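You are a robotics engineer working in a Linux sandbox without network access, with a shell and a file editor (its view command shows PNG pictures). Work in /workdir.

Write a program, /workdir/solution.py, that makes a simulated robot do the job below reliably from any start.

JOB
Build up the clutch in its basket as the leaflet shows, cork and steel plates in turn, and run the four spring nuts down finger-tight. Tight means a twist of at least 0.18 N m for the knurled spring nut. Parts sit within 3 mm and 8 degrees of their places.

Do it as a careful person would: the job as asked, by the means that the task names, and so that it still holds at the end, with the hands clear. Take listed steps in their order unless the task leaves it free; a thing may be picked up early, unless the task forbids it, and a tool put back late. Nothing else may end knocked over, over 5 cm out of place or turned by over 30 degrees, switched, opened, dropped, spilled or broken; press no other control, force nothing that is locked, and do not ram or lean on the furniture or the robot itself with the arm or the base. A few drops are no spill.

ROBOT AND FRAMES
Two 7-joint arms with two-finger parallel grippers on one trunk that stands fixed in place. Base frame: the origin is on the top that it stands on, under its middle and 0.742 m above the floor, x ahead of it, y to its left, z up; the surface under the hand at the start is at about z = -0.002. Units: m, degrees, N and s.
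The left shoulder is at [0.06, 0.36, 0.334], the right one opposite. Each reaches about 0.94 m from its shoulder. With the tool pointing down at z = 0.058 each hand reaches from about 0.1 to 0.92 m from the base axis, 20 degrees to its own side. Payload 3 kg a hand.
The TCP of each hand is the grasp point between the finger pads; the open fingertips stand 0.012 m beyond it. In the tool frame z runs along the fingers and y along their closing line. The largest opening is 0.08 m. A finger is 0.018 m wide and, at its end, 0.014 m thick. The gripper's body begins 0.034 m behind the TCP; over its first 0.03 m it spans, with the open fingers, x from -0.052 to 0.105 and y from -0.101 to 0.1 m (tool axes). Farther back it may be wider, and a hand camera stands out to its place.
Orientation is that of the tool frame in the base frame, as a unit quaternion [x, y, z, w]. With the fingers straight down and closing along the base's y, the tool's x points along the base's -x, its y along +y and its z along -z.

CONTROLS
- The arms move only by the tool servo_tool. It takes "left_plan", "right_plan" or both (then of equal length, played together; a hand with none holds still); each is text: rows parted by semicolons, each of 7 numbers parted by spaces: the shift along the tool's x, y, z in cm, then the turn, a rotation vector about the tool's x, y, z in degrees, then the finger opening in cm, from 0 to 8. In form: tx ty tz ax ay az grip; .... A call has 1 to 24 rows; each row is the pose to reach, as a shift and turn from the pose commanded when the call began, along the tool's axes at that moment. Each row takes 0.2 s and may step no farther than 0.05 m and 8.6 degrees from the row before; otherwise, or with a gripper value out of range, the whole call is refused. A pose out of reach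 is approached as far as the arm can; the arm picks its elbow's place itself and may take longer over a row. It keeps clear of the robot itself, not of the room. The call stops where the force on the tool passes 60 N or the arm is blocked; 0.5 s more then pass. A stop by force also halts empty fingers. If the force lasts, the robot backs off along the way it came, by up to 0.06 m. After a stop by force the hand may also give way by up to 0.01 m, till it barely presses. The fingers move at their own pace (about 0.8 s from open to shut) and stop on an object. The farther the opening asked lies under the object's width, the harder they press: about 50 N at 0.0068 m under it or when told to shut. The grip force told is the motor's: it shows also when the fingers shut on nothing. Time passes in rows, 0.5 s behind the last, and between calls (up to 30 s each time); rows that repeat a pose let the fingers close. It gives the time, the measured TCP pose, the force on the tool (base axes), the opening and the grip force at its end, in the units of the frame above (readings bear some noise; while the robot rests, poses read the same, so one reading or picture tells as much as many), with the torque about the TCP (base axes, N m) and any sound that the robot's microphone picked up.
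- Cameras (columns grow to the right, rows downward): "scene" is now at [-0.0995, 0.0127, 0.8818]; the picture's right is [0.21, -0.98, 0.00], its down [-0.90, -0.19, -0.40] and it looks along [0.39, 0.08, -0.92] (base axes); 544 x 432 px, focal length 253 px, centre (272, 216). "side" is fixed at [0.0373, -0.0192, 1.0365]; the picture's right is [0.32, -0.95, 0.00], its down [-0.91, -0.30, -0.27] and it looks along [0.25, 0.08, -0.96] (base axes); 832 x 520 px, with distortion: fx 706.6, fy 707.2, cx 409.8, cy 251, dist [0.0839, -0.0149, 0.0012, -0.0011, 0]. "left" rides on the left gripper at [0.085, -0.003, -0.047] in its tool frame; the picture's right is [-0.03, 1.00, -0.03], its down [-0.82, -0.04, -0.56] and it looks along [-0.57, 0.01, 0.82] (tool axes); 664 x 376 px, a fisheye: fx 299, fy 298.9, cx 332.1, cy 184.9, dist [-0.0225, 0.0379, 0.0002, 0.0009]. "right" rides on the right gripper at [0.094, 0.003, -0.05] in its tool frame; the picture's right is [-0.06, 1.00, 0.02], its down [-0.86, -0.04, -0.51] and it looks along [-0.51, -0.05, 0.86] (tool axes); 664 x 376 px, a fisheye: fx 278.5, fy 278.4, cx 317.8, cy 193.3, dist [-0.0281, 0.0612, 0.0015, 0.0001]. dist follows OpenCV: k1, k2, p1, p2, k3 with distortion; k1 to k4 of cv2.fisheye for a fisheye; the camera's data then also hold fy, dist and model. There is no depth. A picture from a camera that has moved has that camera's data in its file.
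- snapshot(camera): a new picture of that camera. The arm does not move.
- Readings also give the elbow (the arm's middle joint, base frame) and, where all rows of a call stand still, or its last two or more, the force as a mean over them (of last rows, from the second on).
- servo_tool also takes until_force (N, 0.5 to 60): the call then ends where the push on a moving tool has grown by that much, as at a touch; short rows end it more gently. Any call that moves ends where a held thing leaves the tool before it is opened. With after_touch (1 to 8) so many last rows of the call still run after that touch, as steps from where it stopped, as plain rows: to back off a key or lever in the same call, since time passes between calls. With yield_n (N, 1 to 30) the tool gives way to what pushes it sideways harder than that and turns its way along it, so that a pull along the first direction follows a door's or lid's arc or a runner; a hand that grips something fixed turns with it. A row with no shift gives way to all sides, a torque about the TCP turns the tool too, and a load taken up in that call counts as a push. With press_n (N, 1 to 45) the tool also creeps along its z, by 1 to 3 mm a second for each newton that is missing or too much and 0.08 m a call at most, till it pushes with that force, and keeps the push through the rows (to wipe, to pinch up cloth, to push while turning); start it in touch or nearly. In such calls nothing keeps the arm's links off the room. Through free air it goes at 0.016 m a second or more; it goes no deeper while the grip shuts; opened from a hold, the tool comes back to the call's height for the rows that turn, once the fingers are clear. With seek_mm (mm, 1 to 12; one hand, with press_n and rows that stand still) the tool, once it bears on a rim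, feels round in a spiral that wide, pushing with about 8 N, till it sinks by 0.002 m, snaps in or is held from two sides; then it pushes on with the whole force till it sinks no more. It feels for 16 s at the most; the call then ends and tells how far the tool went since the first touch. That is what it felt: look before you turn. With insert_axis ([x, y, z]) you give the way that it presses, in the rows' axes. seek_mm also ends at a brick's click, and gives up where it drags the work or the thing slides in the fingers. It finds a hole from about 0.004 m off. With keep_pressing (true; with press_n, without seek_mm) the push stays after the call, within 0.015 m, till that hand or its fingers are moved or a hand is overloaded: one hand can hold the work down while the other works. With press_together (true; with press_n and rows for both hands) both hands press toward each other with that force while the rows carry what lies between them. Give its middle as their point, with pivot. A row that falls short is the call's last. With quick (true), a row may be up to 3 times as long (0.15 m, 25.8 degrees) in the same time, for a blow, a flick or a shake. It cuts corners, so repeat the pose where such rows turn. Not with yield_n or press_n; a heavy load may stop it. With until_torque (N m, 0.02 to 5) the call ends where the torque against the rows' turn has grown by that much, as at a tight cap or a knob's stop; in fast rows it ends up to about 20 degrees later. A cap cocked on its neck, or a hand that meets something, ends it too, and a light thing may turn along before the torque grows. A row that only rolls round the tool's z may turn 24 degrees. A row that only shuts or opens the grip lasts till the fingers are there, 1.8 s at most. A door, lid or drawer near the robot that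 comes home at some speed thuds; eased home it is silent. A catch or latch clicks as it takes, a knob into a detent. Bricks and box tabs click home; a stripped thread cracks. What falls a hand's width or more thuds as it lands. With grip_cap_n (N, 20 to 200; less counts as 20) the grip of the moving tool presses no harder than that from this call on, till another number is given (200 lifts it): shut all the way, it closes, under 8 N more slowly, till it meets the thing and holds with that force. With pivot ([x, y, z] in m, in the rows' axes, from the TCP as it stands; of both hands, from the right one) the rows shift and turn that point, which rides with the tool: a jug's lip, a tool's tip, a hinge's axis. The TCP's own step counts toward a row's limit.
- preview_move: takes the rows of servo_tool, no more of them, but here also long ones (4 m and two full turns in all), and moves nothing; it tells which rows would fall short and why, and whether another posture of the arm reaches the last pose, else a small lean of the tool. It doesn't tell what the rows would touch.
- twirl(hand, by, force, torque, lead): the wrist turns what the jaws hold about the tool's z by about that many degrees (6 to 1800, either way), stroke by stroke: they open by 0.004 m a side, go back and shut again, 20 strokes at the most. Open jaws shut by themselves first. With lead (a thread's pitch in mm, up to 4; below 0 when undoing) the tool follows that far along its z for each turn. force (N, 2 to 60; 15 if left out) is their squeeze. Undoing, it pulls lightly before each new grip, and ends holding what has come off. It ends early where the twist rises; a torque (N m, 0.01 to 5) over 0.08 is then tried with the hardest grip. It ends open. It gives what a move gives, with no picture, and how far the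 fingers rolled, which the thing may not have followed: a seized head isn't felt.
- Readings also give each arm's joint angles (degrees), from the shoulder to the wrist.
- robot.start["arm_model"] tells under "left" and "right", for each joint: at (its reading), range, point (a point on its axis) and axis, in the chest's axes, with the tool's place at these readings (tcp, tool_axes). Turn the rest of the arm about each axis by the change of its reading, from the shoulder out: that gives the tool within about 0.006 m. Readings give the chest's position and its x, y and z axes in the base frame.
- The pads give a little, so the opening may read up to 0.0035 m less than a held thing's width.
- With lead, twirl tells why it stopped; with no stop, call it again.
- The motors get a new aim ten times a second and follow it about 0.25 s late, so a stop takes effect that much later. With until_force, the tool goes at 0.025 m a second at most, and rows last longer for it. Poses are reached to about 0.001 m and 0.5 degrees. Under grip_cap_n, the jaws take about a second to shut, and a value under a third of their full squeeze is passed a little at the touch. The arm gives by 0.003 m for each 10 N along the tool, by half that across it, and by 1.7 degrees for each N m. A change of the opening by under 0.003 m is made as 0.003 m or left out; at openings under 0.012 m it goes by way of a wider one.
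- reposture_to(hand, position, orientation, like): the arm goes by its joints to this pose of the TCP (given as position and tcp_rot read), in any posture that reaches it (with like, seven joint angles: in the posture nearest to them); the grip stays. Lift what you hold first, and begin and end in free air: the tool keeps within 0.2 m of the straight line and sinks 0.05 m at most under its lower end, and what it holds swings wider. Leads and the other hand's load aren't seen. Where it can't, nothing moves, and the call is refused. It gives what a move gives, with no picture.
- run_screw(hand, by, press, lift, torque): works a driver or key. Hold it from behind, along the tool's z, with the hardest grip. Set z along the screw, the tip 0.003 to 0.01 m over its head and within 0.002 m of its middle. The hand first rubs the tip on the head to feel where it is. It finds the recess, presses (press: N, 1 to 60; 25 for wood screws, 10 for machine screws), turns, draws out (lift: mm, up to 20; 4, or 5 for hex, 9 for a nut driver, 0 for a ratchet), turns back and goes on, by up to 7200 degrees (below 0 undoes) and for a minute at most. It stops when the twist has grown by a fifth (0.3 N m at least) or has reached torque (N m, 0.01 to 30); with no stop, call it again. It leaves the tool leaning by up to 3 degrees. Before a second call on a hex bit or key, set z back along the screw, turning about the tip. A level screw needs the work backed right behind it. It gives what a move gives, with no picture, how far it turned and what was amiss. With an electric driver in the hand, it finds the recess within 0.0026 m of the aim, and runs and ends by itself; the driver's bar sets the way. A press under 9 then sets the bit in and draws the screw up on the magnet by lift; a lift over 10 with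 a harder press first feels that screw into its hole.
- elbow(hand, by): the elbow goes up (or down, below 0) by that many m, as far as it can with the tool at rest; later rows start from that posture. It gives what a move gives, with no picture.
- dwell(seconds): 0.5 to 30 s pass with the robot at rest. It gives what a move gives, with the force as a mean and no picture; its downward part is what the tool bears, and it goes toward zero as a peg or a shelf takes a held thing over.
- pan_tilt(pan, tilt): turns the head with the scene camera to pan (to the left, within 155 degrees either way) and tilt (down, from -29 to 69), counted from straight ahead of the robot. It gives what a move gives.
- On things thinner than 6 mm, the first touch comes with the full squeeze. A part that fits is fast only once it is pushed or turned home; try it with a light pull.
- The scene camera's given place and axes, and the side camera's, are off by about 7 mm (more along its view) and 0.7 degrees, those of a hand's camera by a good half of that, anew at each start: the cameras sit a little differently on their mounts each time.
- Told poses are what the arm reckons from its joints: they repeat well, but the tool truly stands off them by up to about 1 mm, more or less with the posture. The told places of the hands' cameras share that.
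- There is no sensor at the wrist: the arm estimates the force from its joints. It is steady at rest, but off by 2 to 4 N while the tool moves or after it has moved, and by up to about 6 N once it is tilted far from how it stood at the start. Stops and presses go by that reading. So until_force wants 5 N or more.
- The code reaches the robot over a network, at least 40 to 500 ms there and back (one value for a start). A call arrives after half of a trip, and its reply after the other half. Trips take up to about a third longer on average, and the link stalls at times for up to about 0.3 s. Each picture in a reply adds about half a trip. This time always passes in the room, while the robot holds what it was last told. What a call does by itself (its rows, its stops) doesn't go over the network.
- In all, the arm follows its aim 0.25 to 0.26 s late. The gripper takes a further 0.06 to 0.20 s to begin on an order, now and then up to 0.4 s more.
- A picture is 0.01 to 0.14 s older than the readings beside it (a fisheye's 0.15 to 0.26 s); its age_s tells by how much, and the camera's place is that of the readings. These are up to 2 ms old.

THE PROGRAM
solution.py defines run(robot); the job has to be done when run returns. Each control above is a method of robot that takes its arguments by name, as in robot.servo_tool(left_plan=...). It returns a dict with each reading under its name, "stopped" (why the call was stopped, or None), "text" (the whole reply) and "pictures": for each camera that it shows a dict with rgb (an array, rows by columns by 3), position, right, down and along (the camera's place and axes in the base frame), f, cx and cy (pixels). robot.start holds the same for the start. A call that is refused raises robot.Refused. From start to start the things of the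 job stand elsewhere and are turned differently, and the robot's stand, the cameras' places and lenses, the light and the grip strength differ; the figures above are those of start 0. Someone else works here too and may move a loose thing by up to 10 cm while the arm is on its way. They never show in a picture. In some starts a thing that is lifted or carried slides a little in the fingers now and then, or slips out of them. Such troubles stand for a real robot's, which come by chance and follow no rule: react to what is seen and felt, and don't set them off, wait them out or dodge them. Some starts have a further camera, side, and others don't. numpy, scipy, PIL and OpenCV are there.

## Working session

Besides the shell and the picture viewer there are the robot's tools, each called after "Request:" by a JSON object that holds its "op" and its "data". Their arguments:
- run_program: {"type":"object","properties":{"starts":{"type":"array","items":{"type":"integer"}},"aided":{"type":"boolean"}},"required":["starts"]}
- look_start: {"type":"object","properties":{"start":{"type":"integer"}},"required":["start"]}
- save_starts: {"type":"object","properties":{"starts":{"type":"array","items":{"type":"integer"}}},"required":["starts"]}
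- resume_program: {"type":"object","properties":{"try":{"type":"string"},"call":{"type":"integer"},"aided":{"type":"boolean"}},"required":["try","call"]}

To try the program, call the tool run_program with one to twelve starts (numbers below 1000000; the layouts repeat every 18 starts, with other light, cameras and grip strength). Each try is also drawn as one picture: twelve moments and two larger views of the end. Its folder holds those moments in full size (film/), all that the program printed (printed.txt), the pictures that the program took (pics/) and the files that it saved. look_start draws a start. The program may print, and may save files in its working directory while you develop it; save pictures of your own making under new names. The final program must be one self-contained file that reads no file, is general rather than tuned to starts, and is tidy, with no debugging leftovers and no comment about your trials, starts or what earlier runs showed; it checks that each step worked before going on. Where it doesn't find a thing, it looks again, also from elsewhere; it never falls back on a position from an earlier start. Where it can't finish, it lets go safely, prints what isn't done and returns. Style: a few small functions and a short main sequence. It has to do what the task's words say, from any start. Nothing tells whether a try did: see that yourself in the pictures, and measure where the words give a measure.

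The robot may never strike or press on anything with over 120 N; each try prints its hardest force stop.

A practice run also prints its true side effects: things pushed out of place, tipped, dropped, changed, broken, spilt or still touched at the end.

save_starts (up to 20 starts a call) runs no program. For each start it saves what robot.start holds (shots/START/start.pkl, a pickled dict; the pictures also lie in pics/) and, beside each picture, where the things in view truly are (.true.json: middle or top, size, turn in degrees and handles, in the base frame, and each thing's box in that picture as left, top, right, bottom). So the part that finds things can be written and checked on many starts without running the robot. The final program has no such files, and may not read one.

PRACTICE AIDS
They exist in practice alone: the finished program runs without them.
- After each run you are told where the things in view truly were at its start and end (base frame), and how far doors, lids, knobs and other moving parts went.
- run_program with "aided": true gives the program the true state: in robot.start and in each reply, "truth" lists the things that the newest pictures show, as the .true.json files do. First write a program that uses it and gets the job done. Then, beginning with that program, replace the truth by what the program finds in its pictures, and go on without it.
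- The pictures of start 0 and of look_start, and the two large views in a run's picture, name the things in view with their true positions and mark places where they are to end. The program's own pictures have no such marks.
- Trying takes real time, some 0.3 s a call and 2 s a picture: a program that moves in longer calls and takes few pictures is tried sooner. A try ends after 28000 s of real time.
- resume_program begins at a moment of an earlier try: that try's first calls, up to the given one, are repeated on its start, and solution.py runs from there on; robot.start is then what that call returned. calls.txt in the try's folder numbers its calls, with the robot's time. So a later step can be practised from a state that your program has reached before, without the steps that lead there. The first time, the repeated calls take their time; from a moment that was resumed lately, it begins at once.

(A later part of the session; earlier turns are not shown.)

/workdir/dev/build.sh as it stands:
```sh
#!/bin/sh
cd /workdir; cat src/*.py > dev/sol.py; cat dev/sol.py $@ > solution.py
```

```bash
cd /workdir && cat src/60_bench.py src/70_handle.py
```

```text
# ---------------------------------------------------------------- the bench

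# Places and hand angles (x, y, z, heading, pitch) from which the left arm overlooks the bench.
TOUR = [(380, 320, 250, 0, 22), (340, 200, 220, 70, 10), (300, 80, 250, 0, 15), (330, 30, 200, -150, 5),
        (300, 0, 220, -90, 0), (280, -200, 220, -90, 10), (330, 30, 160, 0, -15), (280, 50, 150, -45, 5),
        (280, 50, 150, 45, 5)]
WIDE_TOUR = [(420, 380, 300, 30, 15), (440, 300, 300, -10, 25), (400, 260, 300, 100, 15), (330, 100, 300, 150, 10),
             (300, 40, 240, -165, 15), (330, 0, 300, -130, 10), (380, -150, 300, -70, 15), (420, -60, 260, -20, 10),
             (400, 100, 200, 0, 10)]


class Bench:
    """What is known of the work place, and how the arms get around in it."""

    def __init__(self, robot):
        self.arms = [Arm(robot, "left"), Arm(robot, "right")]
        self.chart, self.whim = Chart(*BENCH_AREA, 2), np.random.default_rng(0)
        self.basket = self.leaflet = self.fixtures = None
        self.parts, self.seated, self.berths, self.shunned = [], [], [], []
        for arm in self.arms:
            arm.rise(400)
            self.park(arm)

    @property
    def clear_height(self):
        return self.basket([0, 0, STUD_TOP])[2] + 40

    @property
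    def working(self):
        """The arm that is not parked."""
        return min(self.arms, key=lambda arm: arm.pose.p[2])

    def park(self, arm):
        if not arm.is_at(arm.rest):
            arm.swing(arm.rest, slack=10)

    def way_over(self, arm, goal):
        """Poses that take the hand over the goal, passing high enough to keep off the leaflet."""
        outline = np.concatenate([HAND_BODY, arm.load.hull()]) if arm.load else HAND_BODY
        for z in self.clear_height + np.array([0, 40, 90, 150]):
            way = arm.detour(lifted(arm.aim, z), lifted(goal, z))
            if all(self.leaflet.gap(pose(outline)).min() > 15 for pose in way):
                break
        return way

    def travel(self, arm, goal):
        """Takes the hand over the goal, if it can go on to the goal from there."""
        self.park(self.other(arm))
        if abs(arm.joints[2]) > 35:
            arm.swing(replace(arm.aim, p=OPEN_GROUND + 230 * UP), slack=10)
        way = self.way_over(arm, goal)
        if not arm.manages([*way[::len(way) // 20 + 1], way[-1], goal]):
            raise OutOfReach("the way is barred")
        arm.rise(way[-1].p[2])
        arm.follow(way)
        if not arm.is_at(lifted(goal, self.clear_height)):
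            arm.go(lifted(goal, self.clear_height), until_force=12)

    def other(self, arm):
        return self.arms[arm is self.arms[0]]

    def tour(self, arm, stops):
        self.park(self.other(arm))
        arm.grip, views = WIDE_OPEN, []
        for x, y, z, heading, pitch in stops:
            arm.swing(Pose(np.array([x, y * arm.sign, z], float), downward(heading * arm.sign, pitch)))
            views.append(arm.look())
        return views

    def explore(self, again):
        """Calibrates both hand cameras and finds the basket, the leaflet and the loose parts."""
        views, clouds = [], []
        for arm in self.arms:
            arm.optics = None
            taken = self.tour(arm, TOUR + WIDE_TOUR * again)
            *arm.optics, cloud = calibrate(taken)
            views += [view.correct(*arm.optics) for view in taken]
            clouds.append(cloud)
        self.basket = find_basket(views, np.concatenate(clouds))
        self.leaflet = Leaflet(np.concatenate(clouds), self.basket)
        self.take_stock(views)
        self.berths = [part.pose for part in self.parts if part.kind.marks]
        for arm in self.arms[::-1]:
            arm.basket = fit(self.look_at(arm, self.basket(WALL_TOP * UP), 4), basket_outline, self.basket)[0]

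    def survey(self, stops=TOUR):
        """Looks over the whole bench again."""
        views = self.look_at(self.working, self.basket(WALL_TOP * UP), 4)
        self.take_stock(views + self.tour(self.working, stops) + self.tour(self.other(self.working), stops))

    def missing_plates(self):
        return list((Counter(STACK) - Counter(part.kind for part in self.parts + self.seated)).elements())

    def list_plates(self, views):
        """Lists the plates that lie level, and seeks the others where they may have fallen."""
        rounds = find_plates(views, self.basket)
        self.parts = [plate for plate in rounds if plate.score > SURE]
        hints = [arm.let_go for arm in self.arms if arm.let_go] + [plate for plate in rounds if plate.score <= SURE]
        places = [self.basket.p] + [at_height(hint.middle, self.basket.p[2]) for hint in hints if apart(hint.middle, self.basket.p) > 20]
        for kind in self.missing_plates():
            strays = []
            for place in places:
                strays.append(find_stray(facing(views, place), kind, place, 90, self.basket, self.parts))
                if strays[-1].score > SURE:
                    break
            self.parts.append(max(strays, key=lambda stray: stray.score))

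    def take_stock(self, views):
        """Lists the loose parts, also those that have fallen on the basket."""
        self.list_plates(views)
        basket, plates = self.basket, [plate for plate in self.parts if plate.score > FAINT]
        if len(self.seated) >= len(STACK):
            for view, part in itertools.product(views, self.seated[len(STACK):]):
                view.hide(part.hull())
            top = Chart(basket.p - 70, basket.p + 70, 2), basket.p[2] + basket.scale * np.arange(50, 86, 5)
            self.parts += [identify(facing(views, spot.middle), spot) for spot in find_spots(facing(views, basket.p, 8), *top, basket.scale)]
        for view in views:
            view.hide(basket(join(circle(37, STUD_TOP, 16), circle(57, WALL_TOP, 16), circle(60, 15, 16))[0]))
        spots = find_spots(views, self.chart, basket.p[2] + np.arange(6, 27, 5), basket.scale, plates)
        self.parts += [identify(facing(views, spot.middle), spot) for spot in spots if self.leaflet.gap(spot.middle) > 0]
        self.fixtures = fixture_heights(self.chart, views, basket, self.obstacles())

    def candidates(self, kind):
        """Listed parts that may be of that kind: stray plates before racked ones, sure small parts before doubtful ones."""
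        def rank(part):
            if not kind.marks:
                return part.score < SURE, part.score < FAINT, apart(part.middle, self.basket.p)
            racked = part.score > SURE and any(apart(part.middle, berth.p) < 5 for berth in self.berths)
            return racked, part.score < FAINT, apart(part.middle, self.basket.p) if racked else -part.top

        return sorted((part for part in self.parts if part.kind is kind or not (part.score > SURE or part.kind.marks or kind.marks)), key=rank)

    def obstacles(self):
        return [part for part in self.parts + self.seated if part.score > FAINT]

    def crowding(self, poses, outline):
        """For each pose, how near the outline comes to things on the bench and to the robot's own posts."""
        heights = self.fixtures.copy()
        for part in self.obstacles():
            covered = part.covers(self.chart.xy, 1)
            heights[covered] = np.maximum(heights[covered], part.top)
        points = np.array([pose(outline) for pose in poses])
        cost = 3 * np.maximum(12 - self.leaflet.gap(points).min(1), 0)
        for size, weight in ((1, 4), (3, 1), (5, 0.3), (9, 0.1)):
            depth = ndimage.maximum_filter(heights, size)[self.chart.cells(points)] + 1 - points[..., 2]
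            cost += weight * np.sqrt(np.maximum(depth, 0).sum(1))
        for post, room in zip(self.arms[0].posts, (180, 180, 100)):
            cost += 0.1 * np.maximum(room - apart(points, post).min(1), 0)
        return cost

    def best_arm(self, poses, costs):
        return min(self.arms, key=lambda arm: min(costs + [arm.strain(pose) for pose in poses]) + arm.is_at(arm.rest))

    def approach(self, arm, poses, costs):
        """Brings the hand over the cheapest pose that it can reach; gives that pose's number."""
        costs = costs + [arm.strain(pose) for pose in poses]
        for failed in self.shunned:
            costs += [15 * (apart(pose.p, failed.p) < 12) * (pose.R[:, 1] @ failed.R[:, 1]) ** 8 for pose in poses]
        cameras = np.array([pose([90, 0, -100]) for pose in poses])
        for _ in range(30):
            number = np.argmin(costs)
            try:
                self.travel(arm, poses[number])
                return number
            except OutOfReach:
                costs += 40 * np.exp(-apart(cameras, cameras[number]) / 15)
        raise OutOfReach(f"the {arm.side} hand cannot get there")

    def look_at(self, arm, point, count=3):
        """Views of a point from close by and from different sides."""
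        z = max(self.clear_height, point[2] + 70)
        choices = grid(range(0, 360, 20), (10, 70), (-60, 0, 60))
        poses = [Pose(at_height(point - turn(z=heading) @ (ahead, aside, 0), z), downward(heading)) for heading, ahead, aside in choices]
        bearings = np.array([azimuth(pose([90, 0, 0]) - point) for pose in poses])
        costs = self.crowding(poses, HAND_BODY) + abs(choices[:, 1:]).sum(1) / 30 + self.whim.random(len(poses))
        arm.grip, views = WIDE_OPEN, []
        for _ in range(count):
            away = abs(wrap(bearings - bearings[self.approach(arm, poses, costs)]))
            views.append(arm.look())
            costs = costs + np.maximum(75 - away, 0) ** 2 / 150 + away / 100
        return views


# ---------------------------------------------------------------- picking up

MEETING_PLACE = np.array([380.0, 0.0, 300.0])
SHARED_AT = {BUTTON: 9.8, SPRING: 10.0, NUT: 5.0}
LEANS = 0, -15, 15, -25, 30, 42


def plate_grips(part):
    """Tool poses that take a part, each with the width between the jaws and a cost."""
    kind, pose = part.kind, part.pose
    for angle, side in itertools.product(np.arange(0, 360, kind.period) + 45 * (kind is PLATE), (-90, 90)):
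        tips = pose(np.mean(kind.span) * toward(angle) + kind.level * UP)
        yield Pose(tips + TIP * pose.R[:, 2], pose.R @ downward(angle + side)), np.ptp(kind.span), 0.0


def leaning(tips, heading, width, cost, leans):
    for lean in leans:
        yield Pose(tips + (TIP + abs(lean) / 20) * UP, downward(heading, lean)), width, cost + 5 * bool(lean) + abs(lean) / 5


def standing_grips(part, leans=LEANS):
    """What is upside down is taken by its lower end only, so that the other hand can take it over."""
    kind, upright = part.kind, part.pose.tilt < 45
    tips = part.pose((kind.level if upright else SHARED_AT[kind] - 1) * UP)
    for heading in range(0, 360, 10):
        yield from leaning(tips, heading, 2 * STEM_RADIUS if kind is BUTTON and not upright else np.ptp(kind.span), 0, leans)


def lying_grips(part):
    """The lower end is best, or a lean with a part that is propped up; other grips only serve to move it into the open."""
    kind, tips, across = part.kind, part.middle - 5 * UP, np.ptp(part.kind.span)
    for axis, side in itertools.product(np.outer((1, -1) if kind is SPRING else 1, part.pose.R[:, 2]), (0, 180)):
        heading, head = azimuth(axis) + side, tips + 5 * axis * (kind is BUTTON)
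        if part.pose.tilt > 75:
            lower_end = tips + (SHARED_AT[kind] - 10 - kind.height / 2) * axis
            yield from leaning(lower_end, heading, 2 * STEM_RADIUS if kind is BUTTON else across, side / 15, [0])
        elif not side:
            yield from leaning(head + 3 * axis, heading, across, -10, LEANS[-1:])
        yield from leaning(head, heading, across, 12, LEANS)
        yield from leaning(tips, heading + 90, kind.height, 14, LEANS)


def grips(part):
    return plate_grips(part) if part.kind.marks else lying_grips(part) if abs(part.pose.tilt - 90) < 45 else standing_grips(part)


def priced(bench, choices):
    """Grips as arrays of poses, costs with the room that each one needs, and widths."""
    poses, widths, costs = map(np.array, zip(*choices))
    widths = widths * bench.basket.scale
    for width in set(widths):
        costs[widths == width] += bench.crowding(poses[widths == width], hand_points(width + 8, width + 2))
    return poses, costs, widths


def inspect(bench, guess):
    """Looks closely at a listed part with the arm that is to take it; gives the arm and the part."""
    arm = bench.best_arm(*priced(bench, grips(guess))[:2])
    if not guess.kind.marks:
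        return arm, identify(bench.look_at(arm, guess.middle), guess)
    slanted = guess.pose.tilt > 0.1
    views = bench.look_at(arm, guess.middle, 3 + slanted)
    plate = measure_plate(views, guess, lean=3 * slanted)
    if plate.score < SURE:
        plate = max(plate, find_stray(views, guess.kind, guess.middle, 40, arm.basket, bench.obstacles()), key=lambda part: part.score)
    return arm, plate


def locate(bench, kind):
    """Finds a loose part of that kind; looks over the bench again if one has gone or none is left."""
    for stops in (TOUR, WIDE_TOUR, None):
        for guess in bench.candidates(kind):
            bench.parts.remove(guess)
            arm, part = inspect(bench, guess)
            if part.score > FAINT and part.kind is kind:
                return arm, part
            if part.score > FAINT:
                bench.parts.append(replace(part, score=2 * SURE))
            elif stops and (guess.score > SURE or kind.marks):
                break
        if stops:
            bench.survey(stops)
    raise Trouble(f"no loose {kind.name} is in sight")


def take_hold(bench, arm, part, choices):
    """Shuts the jaws on a part with the best of the grips."""
    poses, costs, widths = priced(bench, choices)
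    number = bench.approach(arm, poses, costs)
    goal, arm.grip = poses[number], widths[number] + 8
    back = part.pose.R[:, 2] if part.kind.marks else UP
    bench.shunned.append(goal)
    arm.go(goal.shifted(30 * back), until_force=12)
    if fit([arm.look()], part.kind.outline, part.pose, (1, 1, 0.2), spin=0, reaches=(3, 2))[1] < 0.35:
        raise Trouble(f"the {part.kind.name} has moved")
    arm.settle(goal.shifted(14 * back))
    if arm.feel(arm.aim.shifted(-14 * back)) > max(3.5, 2 - part.kind.level):
        raise Trouble(f"something is in the way beside the {part.kind.name}")
    arm.grasp(part, widths[number])
    bench.shunned.pop()


def pick(bench, kind):
    """Picks up a part of that kind; gives the arm that holds it."""
    arm, part = locate(bench, kind)
    take_hold(bench, arm, part, grips(part))
    arm.follow([arm.aim.shifted(z * UP) for z in (1, 3, 6, 10, 15, 20, 25)], until_force=15)
    arm.rise(bench.clear_height + max(0, arm.pose.p[2] - arm.carried.bottom - 25))
    return arm


def put_down(bench, arm):
    """Puts a plate back on a free place of the racks, and a small part on a free patch of the bench."""
    outline = hand_points(arm.opening + 8, arm.opening)
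    if arm.load.kind.marks:
        patch = arm.load.pose(circle(RING_OUT - 5, 1, 48)[0])
        poses = [berth.spun(angle) @ arm.load.pose.inverse() for berth in bench.berths for angle in range(0, 360, 15)]
    else:
        level = Pose(np.zeros(3), arm.taken_at.R)
        part = Part(arm.load.kind, level @ arm.load.pose)
        foot = at_height(part.middle, part.bottom)
        patch = level.inverse()(np.concatenate([circle(radius, 3, 24, foot)[0] for radius in range(0, 30, 7)]))
        poses = [Pose(at_height(choice, bench.basket.p[2] - foot[2]), turn(z=choice[2]) @ level.R)
                 for choice in grid(range(170, 480, 15), range(-200, 201, 15), range(0, 360, 90))]
    goal = poses[bench.approach(arm, poses, bench.crowding(poses, np.concatenate([outline, patch])))]
    arm.settle(goal.shifted(14 * UP))
    arm.feel(arm.aim.shifted(-16 * UP))
    arm.release()
    bench.parts.append(arm.let_go)
    arm.rise(bench.clear_height)


def check_load(arm):
    """Measures how the load sits in the fingers."""
    kind = arm.load.kind
    freedom = dict(shift=(3, 3, 1), lean=3, spin=5) if kind.marks else dict(shift=(2, 2, 0.1), spin=0)
    pose, support = fit([arm.look()], kind.outline, arm.carried.pose, **freedom)
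    if support < 0.35:
        raise Trouble(f"the {kind.name} has slid in the fingers")
    arm.load.pose = arm.pose.inverse() @ pose


def hand_over(bench, giver):
    """Passes a part held by its lower end to the other hand, which then holds it upright."""
    taker, kind = bench.other(giver), giver.load.kind
    pitch = giver.load.pose.tilt / 2 - 90
    offer, accept = (Pose(MEETING_PLACE, downward(-90 * arm.sign, pitch)) for arm in (giver, taker))
    waiting = {arm: pose.shifted([0, 90 * arm.sign, 0]) for arm, pose in ((giver, offer), (taker, accept))}
    width = np.ptp(kind.span) * giver.load.pose.scale
    taker.grip = width + 12
    giver.swing(replace(giver.aim, p=waiting[giver].p))
    for arm in (giver, taker):
        arm.go(waiting[arm])
    giver.go(offer)
    check_load(giver)
    accept = replace(accept, p=giver.carried.pose(max(SHARED_AT[kind] + 1, kind.level) * UP) - TIP * accept.R[:, 2])
    taker.go(accept.shifted(-25 * accept.R[:, 2]))
    try:
        taker.settle(accept)
        taker.grasp(giver.carried, width)
        taker.taken_at = Pose(MEETING_PLACE, downward(0))
        giver.release()
    finally:
        taker.go(accept.shifted(-25 * accept.R[:, 2]), until_force=12)
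        for arm in (giver, taker):
            arm.go(waiting[arm])
        for arm in (giver, taker):
            arm.go(Pose(waiting[arm].p + [0, 60 * arm.sign, 0], downward(-90 * arm.sign)))
    return taker


def fetch(bench, kind):
    """Gives an arm that holds a part of that kind upright."""
    for _ in range(3):
        arm = pick(bench, kind)
        held = arm.load.pose
        if held.tilt > 135:
            return arm
        if held.tilt < 8 or (held.R[0, 2] < -0.99 and held(SHARED_AT[kind] * UP)[0] < -8):
            return hand_over(bench, arm)
        put_down(bench, arm)
    raise Trouble(f"the {kind.name} cannot be turned upright")


def empty_hands(bench):
    for arm in bench.arms:
        arm.rise(bench.clear_height)
    for arm in bench.arms:
        if arm.load:
            put_down(bench, arm)
```

```bash
cd /workdir && cat src/30_models.py src/45_find.py
```

```text
# ---------------------------------------------------------------- shapes of the parts
# An outline gives points on a part's visible edges and their tangents, for an eye in the part's
# own frame: z along its axis, zero at its underside. All of it grows with the kit's scale.

TRAY_TOP, RAIL_TOP, PEG_TOP = 15.0, 19.0, 22.0
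RING_OUT, RING_IN = 49.7, 38.0
TAB_OUT, TOOTH_IN = 55.5, 34.7
CORK_TOP, STEEL_TOP = 3.0, 2.0
PLATE_FACE, PLATE_RIM, BOSS_TOP, BOSS_RADIUS = 4.8, 5.5, 16.6, 13.2
WALL_IN, WALL_OUT, WALL_TOP = 51.8, 55.5, 44.0
HUB_FLOOR, HUB_TOP = 27.0, 40.0
POST_CIRCLE, POST_TOP, STUD_TOP = 27.7, 63.0, 76.0
SPRING_RADIUS, SPRING_TOP = 7.75, 20.0
NUT_RADIUS, NUT_TOP = 8.4, 11.0
HEAD_RADIUS, STEM_RADIUS, STEM_TOP, BUTTON_TOP = 9.3, 3.85, 10.5, 20.0


def join(*outlines):
    return tuple(np.concatenate(column) for column in zip(*outlines))


def segment(a, b, count):
    return np.linspace(a, b, count), np.tile(unit(np.subtract(b, a)), (count, 1))


def arc(radius, z, angles, centre=(0, 0, 0)):
    angles = np.ravel(angles).astype(float)
    return radius * toward(angles) + z * UP + centre, toward(angles + 90)


def circle(radius, z, count, centre=(0, 0, 0)):
    return arc(radius, z, (np.arange(count) + 0.5) * 360 / count, centre)


def repeated(count, *outlines):
    points, tangents = join(*outlines)
    return join(*[(points @ R.T, tangents @ R.T) for R in (turn(z=k * 360 / count) for k in range(count))])


def rim(radius, low, high, angles, eye, inner=False):
    """Where a round wall meets what lies behind it: its foot where the wall shows, else its top."""
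    points, tangents = arc(radius, high, angles)
    points[(toward(np.ravel(angles)) @ eye > radius) != inner, 2] = low
    return points, tangents


def flanks(radius, low, high, count, eye, centre=(0, 0, 0)):
    sight = eye - centre
    half = np.degrees(np.arccos(min(radius / np.hypot(*sight[:2]), 1)))
    feet = radius * toward(azimuth(sight) + np.array([-half, half])) + centre
    return join(*[segment(foot + low * UP, foot + high * UP, count) for foot in feet])


def spokes(period, offsets):
    return np.add.outer(np.arange(0, 360, period), offsets)


CORK_MARKS = repeated(8, segment((TAB_OUT, -3.5, 2.3), (TAB_OUT, 3.5, 2.3), 3),
                      *[segment((51.7, y, 2.3), (53.8, y, 2.3), 2) for y in (-5.6, 5.6)])
STEEL_MARKS = repeated(12, segment((TOOTH_IN, -1.6, STEEL_TOP), (TOOTH_IN, 1.6, STEEL_TOP), 2),
                       arc(RING_IN, STEEL_TOP, [12, 18]),
                       *[segment((36.3, y, 1.5), (37, y, 1.5), 1) for y in (-3.6, 3.6)])
PLATE_MARKS = repeated(4, circle(5.15, PLATE_FACE, 12, (POST_CIRCLE, 0, 0)))
BASKET_MARKS = repeated(8, arc(WALL_IN, WALL_TOP, np.arange(12.5, 35, 5)), arc(WALL_OUT, WALL_TOP, np.arange(12.5, 35, 5)),
                        *[segment((52.3, y, WALL_TOP), (53.7, y, WALL_TOP), 2) for y in (-8.2, 8.2)])


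def cork_outline(eye):
    return join(CORK_MARKS, arc(RING_OUT, CORK_TOP, spokes(45, [10, 19, 26, 35])),
                rim(RING_IN, 0.7, 2.3, spokes(15, [7.5]), eye, inner=True))


def steel_outline(eye):
    return join(STEEL_MARKS, circle(RING_OUT, STEEL_TOP, 48))


def plate_outline(eye):
    return join(PLATE_MARKS, rim(RING_OUT, 0.5, PLATE_RIM - 0.5, spokes(10, [5]), eye), circle(4.5, BOSS_TOP, 12))


def basket_outline(eye):
    posts = [flanks(4.5, HUB_TOP + 3, POST_TOP - 3, 5, eye, POST_CIRCLE * toward(a)) for a in range(0, 360, 90)]
    return join(BASKET_MARKS, repeated(6, segment((-3, 9.3, HUB_TOP), (3, 9.3, HUB_TOP), 3)), *posts)


def turned_outline(eye, drums, bore=None):
    """The visible edges of stacked drums, each given as radius, foot and top."""
    pieces = [circle(bore, z, 16) for z, shows in ((0, eye[2] < 0), (drums[-1][2], eye[2] > drums[-1][2])) if bore and shows]
    for radius, low, high in drums:
        pieces.append(flanks(radius, low + 1.5, high - 1.5, int((high - low) / 2.5), eye))
        for z, shows in ((low, eye[2] < low), (high, eye[2] > high)):
            near_side = azimuth(eye) + np.linspace(-72, 72, round(1.1 * radius))
            pieces.append(circle(radius, z, round(2.4 * radius)) if shows else arc(radius, z, near_side))
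    points, tangents = join(*pieces)
    sight = points[:, None] + unit(eye - points)[:, None] * np.arange(1, 25)[:, None]
    hidden = np.any([(apart(sight, (0, 0)) < radius - 0.3) & (sight[..., 2] > low) & (sight[..., 2] < high)
                     for radius, low, high in drums], (0, 2))
    return points[~hidden], tangents[~hidden]


def spring_outline(eye):
    return turned_outline(eye, [(7.4, 1.1, 19.1)], 5.4)


def nut_outline(eye):
    return turned_outline(eye, [(8.1, -0.5, NUT_TOP)], 2.8)


def button_outline(eye):
    return turned_outline(eye, [(3.7, 0.4, 11.0), (9.0, 11.0, 19.3)])


@dataclass(frozen=True, eq=False)
class Kind:
    """A sort of part. The jaws close across span (from its axis), with their tips at level.

    Over the basket it may be let go once its underside is lower than caught.
    """
    name: str
    outline: object
    radius: float
    height: float
    span: tuple
    level: float
    caught: float
    period: float = 15
    marks: tuple = None


CORK = Kind("cork plate", cork_outline, TAB_OUT, CORK_TOP, (37.0, TAB_OUT), -4.0, 50, 45, CORK_MARKS)
STEEL = Kind("steel plate", steel_outline, RING_OUT, STEEL_TOP, (TOOTH_IN, RING_OUT), -4.0, 50, 30, STEEL_MARKS)
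PLATE = Kind("pressure plate", plate_outline, RING_OUT, PLATE_RIM, (-BOSS_RADIUS, BOSS_RADIUS), 7.5, 42, 90, PLATE_MARKS)
BUTTON = Kind("thrust button", button_outline, HEAD_RADIUS, BUTTON_TOP, (-HEAD_RADIUS, HEAD_RADIUS), 12.5, 50)
SPRING = Kind("spring", spring_outline, SPRING_RADIUS, SPRING_TOP, (-SPRING_RADIUS, SPRING_RADIUS), 10.0, 58)
NUT = Kind("spring nut", nut_outline, NUT_RADIUS, NUT_TOP, (-NUT_RADIUS, NUT_RADIUS), 4.5, 72.5)
STACK = CORK, STEEL, CORK, STEEL, CORK, PLATE


@dataclass(eq=False)
class Part:
    kind: Kind
    pose: Pose
    score: float = 20.0

    @property
    def middle(self):
        return self.pose([0, 0, self.kind.height / 2])

    @property
    def top(self):
        return self.hull()[:, 2].max()

    @property
    def bottom(self):
        return self.hull()[:, 2].min()

    def hull(self):
        return self.pose(np.concatenate([circle(self.kind.radius, z, 24)[0] for z in (0, self.kind.height)]))

    def covers(self, points, margin):
        """Which points lie under or over it."""
        distance = apart(points, self.middle)
        return (distance > self.kind.span[0] * self.pose.scale - margin) & (distance < apart(self.hull(), self.middle).max() + margin)


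# ---------------------------------------------------------------- finding things

BENCH_AREA = (20, -500), (620, 520)
LANE = 220.0
FAINT, SURE = 6.0, 10.0


def find_basket(views, cloud):
    """The basket's pose: on the table top, with a post on its x axis, at the kit's scale."""
    chart = Chart(*BENCH_AREA, 1.5)
    racked = np.median(cloud[abs(cloud[:, 2] - 15) < 35, 2])
    grain = chart.grain(views, racked)
    scale = max(np.arange(0.92, 1.15, 0.02), key=lambda k: sum(
        score for score, _ in chart.peaks(chart.circles(grain, [RING_IN * k, RING_OUT * k]), 60, 0)[:5]))
    table = racked - RAIL_TOP - CORK_TOP
    grain = chart.grain(views, table + WALL_TOP * scale)
    rounds = chart.peaks(chart.circles(grain, [WALL_IN * scale, WALL_OUT * scale]), 60, 0)[:4]
    pose, score = max((chart.best_turn(grain, BASKET_MARKS, at_height(xy, table), 45, [scale]) for _, xy in rounds), key=by_score)
    if score < 0.25:
        raise Trouble("the basket is not in sight")
    return max((fit(facing(views, pose.p, 10), basket_outline, pose.spun(a), grow=0.03) for a in (0, 45, 90, 135)), key=by_score)[0]


class Leaflet:
    """The slanted sheet behind the work. Beyond a lane at either end, other sheets may stand in line with it."""

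    def __init__(self, cloud, basket):
        x, y, z = (cloud - basket.p).T
        points = cloud[(x > 120) & (x < 550) & (abs(y) < 300) & (z > 35)]
        slant = np.array([np.median(points[:, 0] - 0.6 * points[:, 2]), 0, 0.6])
        self.slant = least_squares(lambda slant: self.before(points, slant), slant, loss="cauchy", f_scale=3).x
        self.ends = np.percentile(self.along(points[abs(self.before(points, self.slant)) < 6]), [1, 99]) + [-30, 30]

    @staticmethod
    def before(points, slant):
        return slant[0] + points[..., 1:] @ slant[1:] - points[..., 0]

    def along(self, points):
        return points[..., 1] + self.slant[1] * points[..., 0]

    def gap(self, points):
        """How far the points keep off it."""
        beside = abs(self.along(points) - self.ends.mean()) - np.ptp(self.ends) / 2
        return np.maximum(self.before(points, self.slant), np.minimum(beside, LANE - beside))


def not_edge_on(views, plate):
    return [view for view in views if unit(view.eye.p - plate.middle) @ plate.pose.R[:, 2] > 0.35] or views


def warmth(views, ring):
    """The share of a ring's face that has the colour of cork."""
    face = ring.pose(circle((RING_IN + RING_OUT) / 2, ring.kind.height, 48)[0])[None]
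    samples = [tints(view.colours(view.project(face)))[0][view.sees(view.project(face))] for view in not_edge_on(views, ring)]
    return np.concatenate([[0.5], *samples]).mean()


def measure_plate(views, plate, lean):
    pose, support = fit(not_edge_on(views, plate), plate.kind.outline, plate.pose, lean=lean)
    return Part(plate.kind, pose, np.interp(support, (0, 0.46, 0.6, 1), (0, FAINT, SURE, 2 * SURE)))


def find_plates(views, basket):
    """Round things that may be loose cork, steel and pressure plates lying about level."""
    chart, found = Chart(*BENCH_AREA, 1.5), []
    for z in basket.p[2] + np.array([RAIL_TOP, TRAY_TOP, TRAY_TOP / 2, 0]) + 2.5:
        grain = chart.grain(views, z)
        for _, xy in chart.peaks(chart.circles(grain, basket.scale * np.array([RING_IN, RING_OUT])), 30, 0.25):
            if apart(xy, basket.p) > 60 and all(apart(xy, plate.middle) > 30 for plate in found if plate.score > SURE):
                turns = {kind: chart.best_turn(grain, kind.marks, at_height(xy, z - 2.5), kind.period, [basket.scale])
                         for kind in (CORK, STEEL, PLATE)}
                kind = max(turns, key=lambda kind: turns[kind][1])
                found.append(measure_plate(facing(views, at_height(xy, z), 8), Part(kind, turns[kind][0]), lean=0))
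    return [plate for plate in found if all(plate.score >= other.score for other in found if apart(plate.middle, other.middle) < 30)]


def find_stray(views, kind, place, reach, basket, known=()):
    """The best match for a loose plate that lies within reach of a place, at any slant."""
    rounds, found = [], []
    for slant in grid(*[range(-45, 46, 9)] * 2):
        chart = Chart([-reach - 45] * 2, [reach + 45] * 2, 2.5, Pose(at_height(place, basket.p[2] + 36), turn(*slant)))
        for z in range(-35, 36, 5) if np.hypot(*slant) < 47 else ():
            scores = chart.circles(chart.grain(views, z), basket.scale * np.array([RING_IN, RING_OUT]))
            peaks = chart.peaks(scores * (apart(chart.xy, (0, 0)) < reach), 10, 0)
            rounds += [(np.r_[chart.frame(at_height(xy, z)), slant / 2], chart, at_height(xy, z), score) for score, xy in peaks[:3]]
    while rounds and len(found) < 30:
        key, chart, centre, _ = max(rounds, key=by_score)
        rounds = [other for other in rounds if np.linalg.norm(other[0] - key) > 8]
        pose, _ = chart.best_turn(chart.grain(views, centre[2]), kind.marks, centre - kind.height * UP, kind.period, [basket.scale])
        found.append(measure_plate(views, Part(kind, pose), lean=6))
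    for plate in sorted(found, key=lambda plate: -plate.score):
        sunk = apart(plate.middle, basket.p) < 25 and plate.pose.p[2] < basket(HUB_TOP * UP)[2] - 1 and plate.pose.tilt < 8
        listed = any(np.linalg.norm(plate.middle - other.middle) < 8 for other in known)
        if not sunk and not listed and (warmth(views, plate) > 0.35) == (kind is CORK):
            return plate
    return Part(kind, Pose(place), 0)


def find_spots(views, chart, levels, scale, plates=()):
    """Small red or golden things, as rough guesses of springs and nuts."""
    scores, reds = [], []
    distance = np.hypot(*np.mgrid[-10:11, -10:11]) * chart.pitch
    covered = np.any([apart(chart.xy, plate.middle) < plate.kind.radius * scale + 4 for plate in plates], 0)
    for z in levels:
        warm, red, _ = chart.vote(views, z)
        warm = ndimage.white_tophat(np.maximum(warm, covered), size=(19, 1))
        warm = ndimage.convolve(warm, (distance < 7) / (distance < 7).sum())
        scores.append(warm - 0.5 * ndimage.maximum_filter(warm, footprint=abs(distance - 18.5) < 1.5))
        reds.append(ndimage.uniform_filter(red, 5))
    spots = []
    for _, xy in chart.peaks(np.max(scores, 0), 12, 0.35):
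        layer = np.argmax([score[chart.cells(xy)] for score in scores])
        kind = SPRING if reds[layer][chart.cells(xy)] > 0.4 else NUT
        spots.append(Part(kind, Pose(at_height(xy, levels[layer] - kind.height / 2), scale=scale)))
    return spots


def identify(views, spot):
    """What small part is at a spot and how it lies."""
    lying, propped = ([turn(z=angle) @ turn(y=tilt) for angle in range(0, 360, 12)] for tilt in (90, 63))
    guesses = [Part(kind, Pose(spot.middle - axes[:, 2] * spot.pose.scale * kind.height / 2, axes, spot.pose.scale))
               for kind in ([SPRING] if spot.kind is SPRING else [NUT, BUTTON])
               for axes in [np.eye(3), *lying] + [turn(x=180), *propped] * (kind is BUTTON)]
    part = search(views, guesses, (10, 10, 10))
    return replace(part, pose=fit(views, part.kind.outline, part.pose, (2, 2, 2), reaches=(3, 2, 2))[0])


def fixture_heights(chart, views, basket, parts):
    """A height map of the blue racks and tray with their rails and pegs, and of the basket."""
    covered = np.any([part.covers(chart.xy, 3) for part in parts], 0)
    smeared = np.any([part.covers(chart.xy, 20) for part in parts if not part.kind.marks], 0)
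    warm, _, blue = chart.vote(views, basket.p[2] + RAIL_TOP)
    pegs = ndimage.binary_closing(blue > 0.6, iterations=3) & (warm + blue < 0.3) & ~covered
    rails = (warm > 0.3) & (blue < 0.15) & ~covered & ~smeared
    slabs = ndimage.binary_closing(chart.vote(views, basket.p[2] + 12)[2] > 0.5, iterations=2)
    heights = np.select([pegs, rails, slabs], [PEG_TOP, RAIL_TOP, TRAY_TOP], 0.0)
    towers = [(0 * UP, 66, 22), (0 * UP, WALL_OUT, WALL_TOP + 2), (0 * UP, BOSS_RADIUS, 57)]
    for centre, radius, top in towers + [(POST_CIRCLE * toward(a), 6, STUD_TOP) for a in range(0, 360, 90)]:
        heights[apart(chart.xy, basket(centre)) < radius * basket.scale] = top * basket.scale
    return basket.p[2] + heights
```

```bash
cd /workdir && cat dev/spy.py dev/test8.py dev/tr.sh dev/sm.sh dev/lg.sh dev/t22.py dev/ed.py
```

```text
# ---- dev only
import pickle,time,traceback
np.set_printoptions(precision=2,suppress=True,linewidth=200)
def log(*a): print(*a,file=open('log.txt','a'))
class Spy:
    def __init__(s,robot): s.robot=robot; s.start=robot.start; s.Refused=robot.Refused; s.n=0; s.pics=0; s.truth=robot.start.get('truth')
    def __getattr__(s,name):
        def call(**k):
            r=getattr(s.robot,name)(**k); s.n+=1; s.last=r
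            if r.get('truth'): s.truth=r['truth']
            side=k.get('hand') or ('left' if 'left_plan' in k else 'right')
            o={a:b for a,b in k.items() if 'plan' not in a and a not in ('hand','position','orientation','like')}
            if name=='snapshot': s.pics+=1; log(f'  #{s.n} pic {s.pics}',k['camera'])
            elif side+'_position' in r and name!='preview_move':
                P=Pose(np.array(r[side+'_position'])*1000,Rotation.from_quat(r[side+'_tcp_rot']).as_matrix())
                log(f'  #{s.n} t{r["time"]:.0f}',name[:5],side[0],o or '',P.p,'h%.1f'%wrap(P.heading),turn_of(downward(P.heading).T@P.R)[:2],'F',r[side+'_ft_force'],'Mz',r[side+'_moment'][2],'w%.1f'%(r[side+'_grip_width']*1000),r[side+'_grip_force'],np.round(r[side+'_joint angles']).astype(int),(r.get('stopped') or '').split('): ')[-1][:160].split('; the comm')[0],[l for l in r['text'].split('\n') if 'sound' in l or 'heard' in l] or '')
                if name=='twirl' or 'seek_mm' in k: log('     ',{a:b for a,b in r.items() if not a.startswith(('left','right','chest','head','text','truth','pictures'))}, [l for l in r['text'].split('\n') if not l.startswith(('left','right','chest','head','time'))])
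            else: log(f'  #{s.n}',name,r['text'][:200])
            return r
        return call
_look=Arm.look
def look(s):
    v=_look(s); pickle.dump(dict(rgb=cv2.imencode('.png',v.rgb)[1],free=np.packbits(v.free),tool=(v.tool.p,v.tool.R),told=(v.told.p,v.told.R),eye=(v.eye.p,v.eye.R),opening=v.opening,focal=v.focal,centre=v.centre,lens=v.lens,side=s.side,truth=s.robot.truth,cal=bool(s.optics)),open('v%03d.pkl'%s.robot.pics,'wb')); return v
Arm.look=look
def show(P): return f'{P.p} h{wrap(P.heading):.1f} ax{P.R[:2,2]*57.3} s{P.scale:.3f}'
_follow=Arm.follow
def follow(s,poses,**k):
    try: _follow(s,poses,**k)
    except OutOfReach:
        log('SHORT',s.side,show(poses[-1])); raise
Arm.follow=follow

DROP=0
def tr(robot,p,r=25):
    return [(t['name'].split()[-1],np.array(t['centre'])*1000,t['tilt']) for t in robot.truth or [] if np.linalg.norm(np.array(t['centre'])*1000-p)<r]
def P_(part): return f'{part.kind.name.split()[0][:5] if part.kind is not NUT else "nut"} {np.round(part.middle).astype(int)} t{part.pose.tilt:.0f} s{part.score:.1f}'
def dump(tag,robot,part): pickle.dump((part.kind.name,part.pose.p,part.pose.R,part.pose.scale),open('%s%03d.pkl'%(tag,robot.pics),'wb'))
_fit=fit
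def fit(views,outline,pose,*a,**k):
    P,s=_fit(views,outline,pose,*a,**k)
    if len(views)<5 and k.get('lean')!=6: log('   fit',outline.__name__,len(views),P.p-pose.p,turn_of(P.R@pose.R.T),'%.2f'%s)
    return P,s
_check=check_load
def check_load(arm):
    try: _check(arm)
    finally:
        c=arm.carried; log('   HELD',c.kind.name,'pic',arm.robot.pics,show(arm.load.pose),[(n,(p-c.middle)@arm.pose.R,t) for n,p,t in tr(arm.robot,c.middle,15)]); dump('h',arm.robot,c)
_stray=find_stray
def find_stray(views,kind,place,*a):
    s=_stray(views,kind,place,*a); log('   STRAY',P_(s),'from',place); return s
_twist=try_twist
def try_twist(b,nut):
    t=_twist(b,nut); log('   TWIST %.2f'%t); return t
_inspect=inspect
def inspect(b,guess):
    arm,part=_inspect(b,guess); log('   LOOK pic',arm.robot.pics,P_(guess),'->',P_(part),[(n,p-part.middle,t) for n,p,t in tr(arm.robot,part.middle)]); dump('i',arm.robot,guess); return arm,part
_stock=Bench.take_stock
def take_stock(b,views):
    _stock(b,views); r=b.arms[0].robot; log('   STOCK pic',r.pics,len(views),'; '.join(P_(p) for p in b.parts))
Bench.take_stock=take_stock
_explore=Bench.explore
def explore(b,again):
    _explore(b,again); log('basket',show(b.basket),*[show(a.basket) for a in b.arms])
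    pickle.dump(dict(B=(b.basket.p,b.basket.R,b.basket.scale),**{a.side:(a.basket.p,a.basket.R,a.basket.scale) for a in b.arms}),open('state.pkl','wb'))
Bench.explore=explore
_seen=seen_at
def seen_at(b,goal):
    s=_seen(b,goal); r=b.arms[0].robot; m=Part(goal.kind,b.basket@goal.pose).middle
    log('   SEAT',len(b.seated),'pic',r.pics,bool(s),[(n,p-m,t) for n,p,t in tr(r,m,2.4 if goal.kind in (CORK,STEEL) else 7)]); return s
_hold=take_hold
def take_hold(b,arm,part,choices):
    _hold(b,arm,part,choices); log('   GRIP',P_(part),'w%.1f'%arm.opening,show(arm.load.pose))
_install=install
def install(b,goal,again):
    if not again: log('=====',len(b.seated),goal.kind.name); b.arms[0].robot.drops=int(rng.random()<DROP)+int(rng.random()<DROP/3)
    _install(b,goal,again)
def _init(s,*a):
    Exception.__init__(s,*a)
    if 'barred' not in a[0]: log('TROUBLE',*a); troubles.append(a[0][4:30])
Trouble.__init__=_init
troubles=[]
_insert=insert
def insert(b,arm,seat):
    r=arm.robot
    if r.drops:
        r.drops-=1; seat_=arm.basket@seat; poses=[seat_.spun(a)@arm.load.pose.inverse() for a in np.arange(0,360,arm.load.kind.period)]
        way=b.way_over(arm,min(poses,key=arm.strain)); b.park(b.other(arm)); arm.rise(way[-1].p[2])
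        k=max(3,int(len(way)*rng.random()**.5)); way=way[:k]
        if way[:-3]: arm.follow(way[:-3])
        arm.let_go,load,arm.load=arm.carried,arm.load,None; arm.grip=arm.opening+10; arm.play(way[-3:]); arm.load=load; arm.let_go=arm.carried; arm.load=None
        raise Trouble('the TEST drop')
    _insert(b,arm,seat); log('   IN',show(arm.basket.inverse()@arm.carried.pose))
_run=run
def run(robot):
    global rng
    rng=np.random.default_rng(int(abs(robot.start['left_position'][0])*1e4)+int(robot.start['pictures']['left']['f']*100))
    robot=Spy(robot)
    try: _run(robot)
    except Exception: log(traceback.format_exc()); print('CRASHED')
    log('END'); print(len(troubles),'troubles')
#!/bin/sh
# troubles by start: tr.sh RUNNUMBER
for d in /workdir/runs/$1_*; do echo "$(basename $d | cut -c5-): $(awk '/^=====/{s=$2} /^TROUBLE/{$1=""; print s":"$0}' $d/log.txt | sed -e 's/stopped in row [0-9]* (\(.\)[a-z]* hand): the force on the tool changed.*/TOUCH\1/' -e 's/stopped in row.*limit at \([0-9]*\) N.*/LIMIT\1/' -e 's/: the /:/' -e 's/something is in the way.*/inway/' | cut -c1-40 | uniq -c | sed -e 's/^ *1 //' -e 's/^ *\([0-9]*\) /\1x/' | tr '\n' ';')"; done
#!/bin/sh
# summary of a step: sm.sh run step [width] [lines]
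awk "/^===== /{f=(\$2==$2)} f" /workdir/runs/$1/log.txt | grep "=====\|TROUBLE\|SEAT\|STRAY\|LOOK\|GRIP\|HELD\| IN \|SHORT\|Error" | sed -e 's/array//g' -e 's/  */ /g' -e "s/[()']//g" -e 's/the force on the tool changed by as much.*/TOUCH/' | cut -c1-${3:-130} | head -${4:-25}
#!/bin/sh
grep -v ' pic ' | sed -e "s/{'until_force': \([0-9]*\)}/uf\1/" -e 's/ Mz [-0-9.]*//' -e 's/  */ /g' -e 's/preview_move every row is in reach/pv ok/' -e 's/the force on the tool changed by as much as was asked/TOUCH/' | cut -c1-${1:-200}
from data import *
import sol,os
for d in sorted(glob.glob('/workdir/runs/'+sys.argv[1])):
    S={k:sol.Pose(*v) for k,v in pickle.load(open(d+'/state.pkl','rb')).items()}
    print(os.path.basename(d),S['B'].p,round(S['B'].heading),S['B'].scale)
    step=0
    for l in open(d+'/log.txt'):
        if l.startswith('====='): step=l.split()[1]
        if "until_force': 1" in l and ('as was asked' in l or 'limit' in l):
            m=re.search(r"#(\d+) t\d+ servo (\w) \{.*?\} \[(.*?)\] h(\S+) \[(.*?)\].* w(\S+)",l)
            p=np.array(m[3].split(),float); ln=np.array(m[5].split(),float)
            P=sol.Pose(p,sol.downward(float(m[4]))@sol.turn(*ln)); B=S['left' if m[2]=='l' else 'right']
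            st=P.inverse()(B([sol.POST_CIRCLE*sol.toward(a)+76*sol.UP for a in range(0,360,90)]))
            print(' ',step,m[1],m[2],p.round(),m[4],ln.round(),m[6],' '.join(str(s.round().astype(int).tolist()) for s in st[np.argsort(abs(st[:,0]))][:3]), 'LEFT' if 'left the tool' in l else '')
def sub(f,a,b):
    s=open(f).read(); assert s.count(a)==1,(f,a,s.count(a)); open(f,'w').write(s.replace(a,b))
def between(f,a,b,new):
    s=open(f).read(); i=s.index(a); j=s.index(b,i) if b else len(s); open(f,'w').write(s[:i]+new+s[j:])
```

```bash
cd /workdir && sh dev/build.sh && sh dev/tr.sh 023 && cd dev && python3 t22.py '023*'
```

```text
start11: 1:steel plate slipped out;2: TOUCHl;2: LIMIT72;2: LIMIT96;2: LIMIT84;2:cork plate slipped out;3:steel plate slipped out;7x6:right hand cannot get there;
start13: 2x11: inway;11: TOUCHr;11:spring nut has moved;
start14: 1:steel plate has slid in the fingers;2:cork plate has slid in the fingers;2:cork plate slipped out;10:spring has moved;2x11: inway;11: TOUCHr;11: inway;11: TOUCHr;11: inway;11: TOUCHr;
start16: 5:pressure plate slipped out;
start19: 4:cork plate slipped out;4: TOUCHl;4:cork plate slipped out;5:pressure plate does not go in;5:pressure plate slipped out;5:pressure plate has slid in the fingers;4x5:pressure plate does not go in;
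start22: 13:spring nut slipped out;
start3: 0:cork plate slipped out;5:pressure plate slipped out;
start30: 3x9:spring cannot be turned upright;6x11: TOUCHl;11: LIMIT60;
start5: 5:pressure plate is not on its seat;2x11: inway;11:spring nut has slid in the fingers;4x11:nut does not come tight;
start6: 11: inway;6x11: TOUCHl;
start8: 5:pressure plate slipped out;
start9: 7x11:nut does not come tight;
023_start11 [270.57  77.64  -1.05] 2 1.0021796621979915
  2 311 l [411. 421.  27.] -29.9 [-0. -0.] as [-26, -382, -49] [-35, -344, -49] [-64, -391, -48] 
023_start13 [263.5   84.88  -7.51] -182 1.0339707111986882
  11 765 r [191.  54.  25.] 20.0 [ 0. -0.] as [-53, 16, -45] [-68, -22, -45] [-90, 31, -45] 
023_start14 [319.43 126.61  -6.04] -185 1.0768733261026175
  11 1104 r [274.  65.  30.] 40.0 [ 0. -0.] as [-53, -3, -46] [-53, 39, -46] [-95, -3, -45] 
  11 1309 r [274.  66.  30.] 29.9 [-0. -0.] as [-45, 47, -45] [-52, 6, -45] [-87, 55, -45] 
  11 1517 r [274.  65.  30.] 29.7 [ 0. -0.] as [-45, 48, -45] [-53, 7, -45] [-87, 56, -45] 
023_start16 [312.32  33.96  -4.83] -185 1.0156985956179467
023_start19 [261.62  15.1   -0.26] 3 1.0171562179297615
  4 393 l [369. 316.  27.] 2.6 [-5.  0.] as [93, -291, -74] [121, -319, -76] [121, -263, -71] 
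023_start22 [283.28  10.22  -2.96] -187 1.0135449130498522
023_start3 [268.59  65.43  -2.92] 4 1.081669346729514
023_start30 [295.8   32.82  -2.16] -181 1.0834866593263435
  11 1084 l [282. 110.  35.] -79.9 [-0. -0.] as [-49, 6, -45] [-73, -29, -45] [-84, 30, -45] 
  11 1185 l [283. 110.  35.] -80.0 [-0. -0.] as [-49, 5, -45] [-73, -30, -45] [-84, 29, -45] 
  11 1286 l [283. 110.  34.] -90.0 [ 0. -0.] as [-47, 13, -45] [-77, -17, -45] [-78, 43, -45] 
  11 1389 l [283. 109.  35.] -70.0 [ 0. -0.] as [-48, -4, -45] [-66, -42, -45] [-87, 14, -45] 
  11 1488 l [282. 110.  34.] -90.0 [-0. -0.] as [-47, 14, -45] [-77, -16, -45] [-78, 44, -45] 
  11 1587 l [283. 110.  35.] -60.0 [ 0. -0.] as [-47, -12, -45] [-58, -53, -45] [-88, -2, -45] 
  11 1686 l [283. 110.  31.] -100.2 [-0.  0.] 26.7 [-44, 22, -49] [-68, 56, -49] [-78, -3, -49] 
023_start5 [292.83 -18.73  -2.66] 4 1.0090128842871398
023_start6 [302.79  -2.01  -6.27] 1 1.060229693862604
  11 657 l [227.  22.  28.] -20.1 [-0. -0.] as [-53, -7, -46] [-69, 31, -46] [-91, -23, -46] 
  11 759 l [226.  22.  28.] -19.9 [-0. -0.] as [-53, -7, -46] [-70, 31, -46] [-91, -24, -46] 
  11 864 l [226.  21.  29.] -20.0 [ 0. -0.] as [-53, -6, -46] [-70, 32, -46] [-91, -23, -46] 
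  11 966 l [227.  22.  28.] -20.0 [-0. -0.] as [-53, -7, -46] [-69, 31, -46] [-91, -24, -46] 
  11 1067 l [227.  22.  26.] 10.1 [0. 0.] as [-42, -33, -48] [-66, -66, -48] [-75, -8, -48] 
  11 1169 l [226.  22.  29.] -20.0 [-0. -0.] as [-53, -7, -46] [-70, 31, -46] [-91, -23, -46] 
023_start8 [280.19  23.7   -3.23] -187 1.0685204820172496
023_start9 [304.17  24.63  -0.17] -181 1.0078086716446066
```

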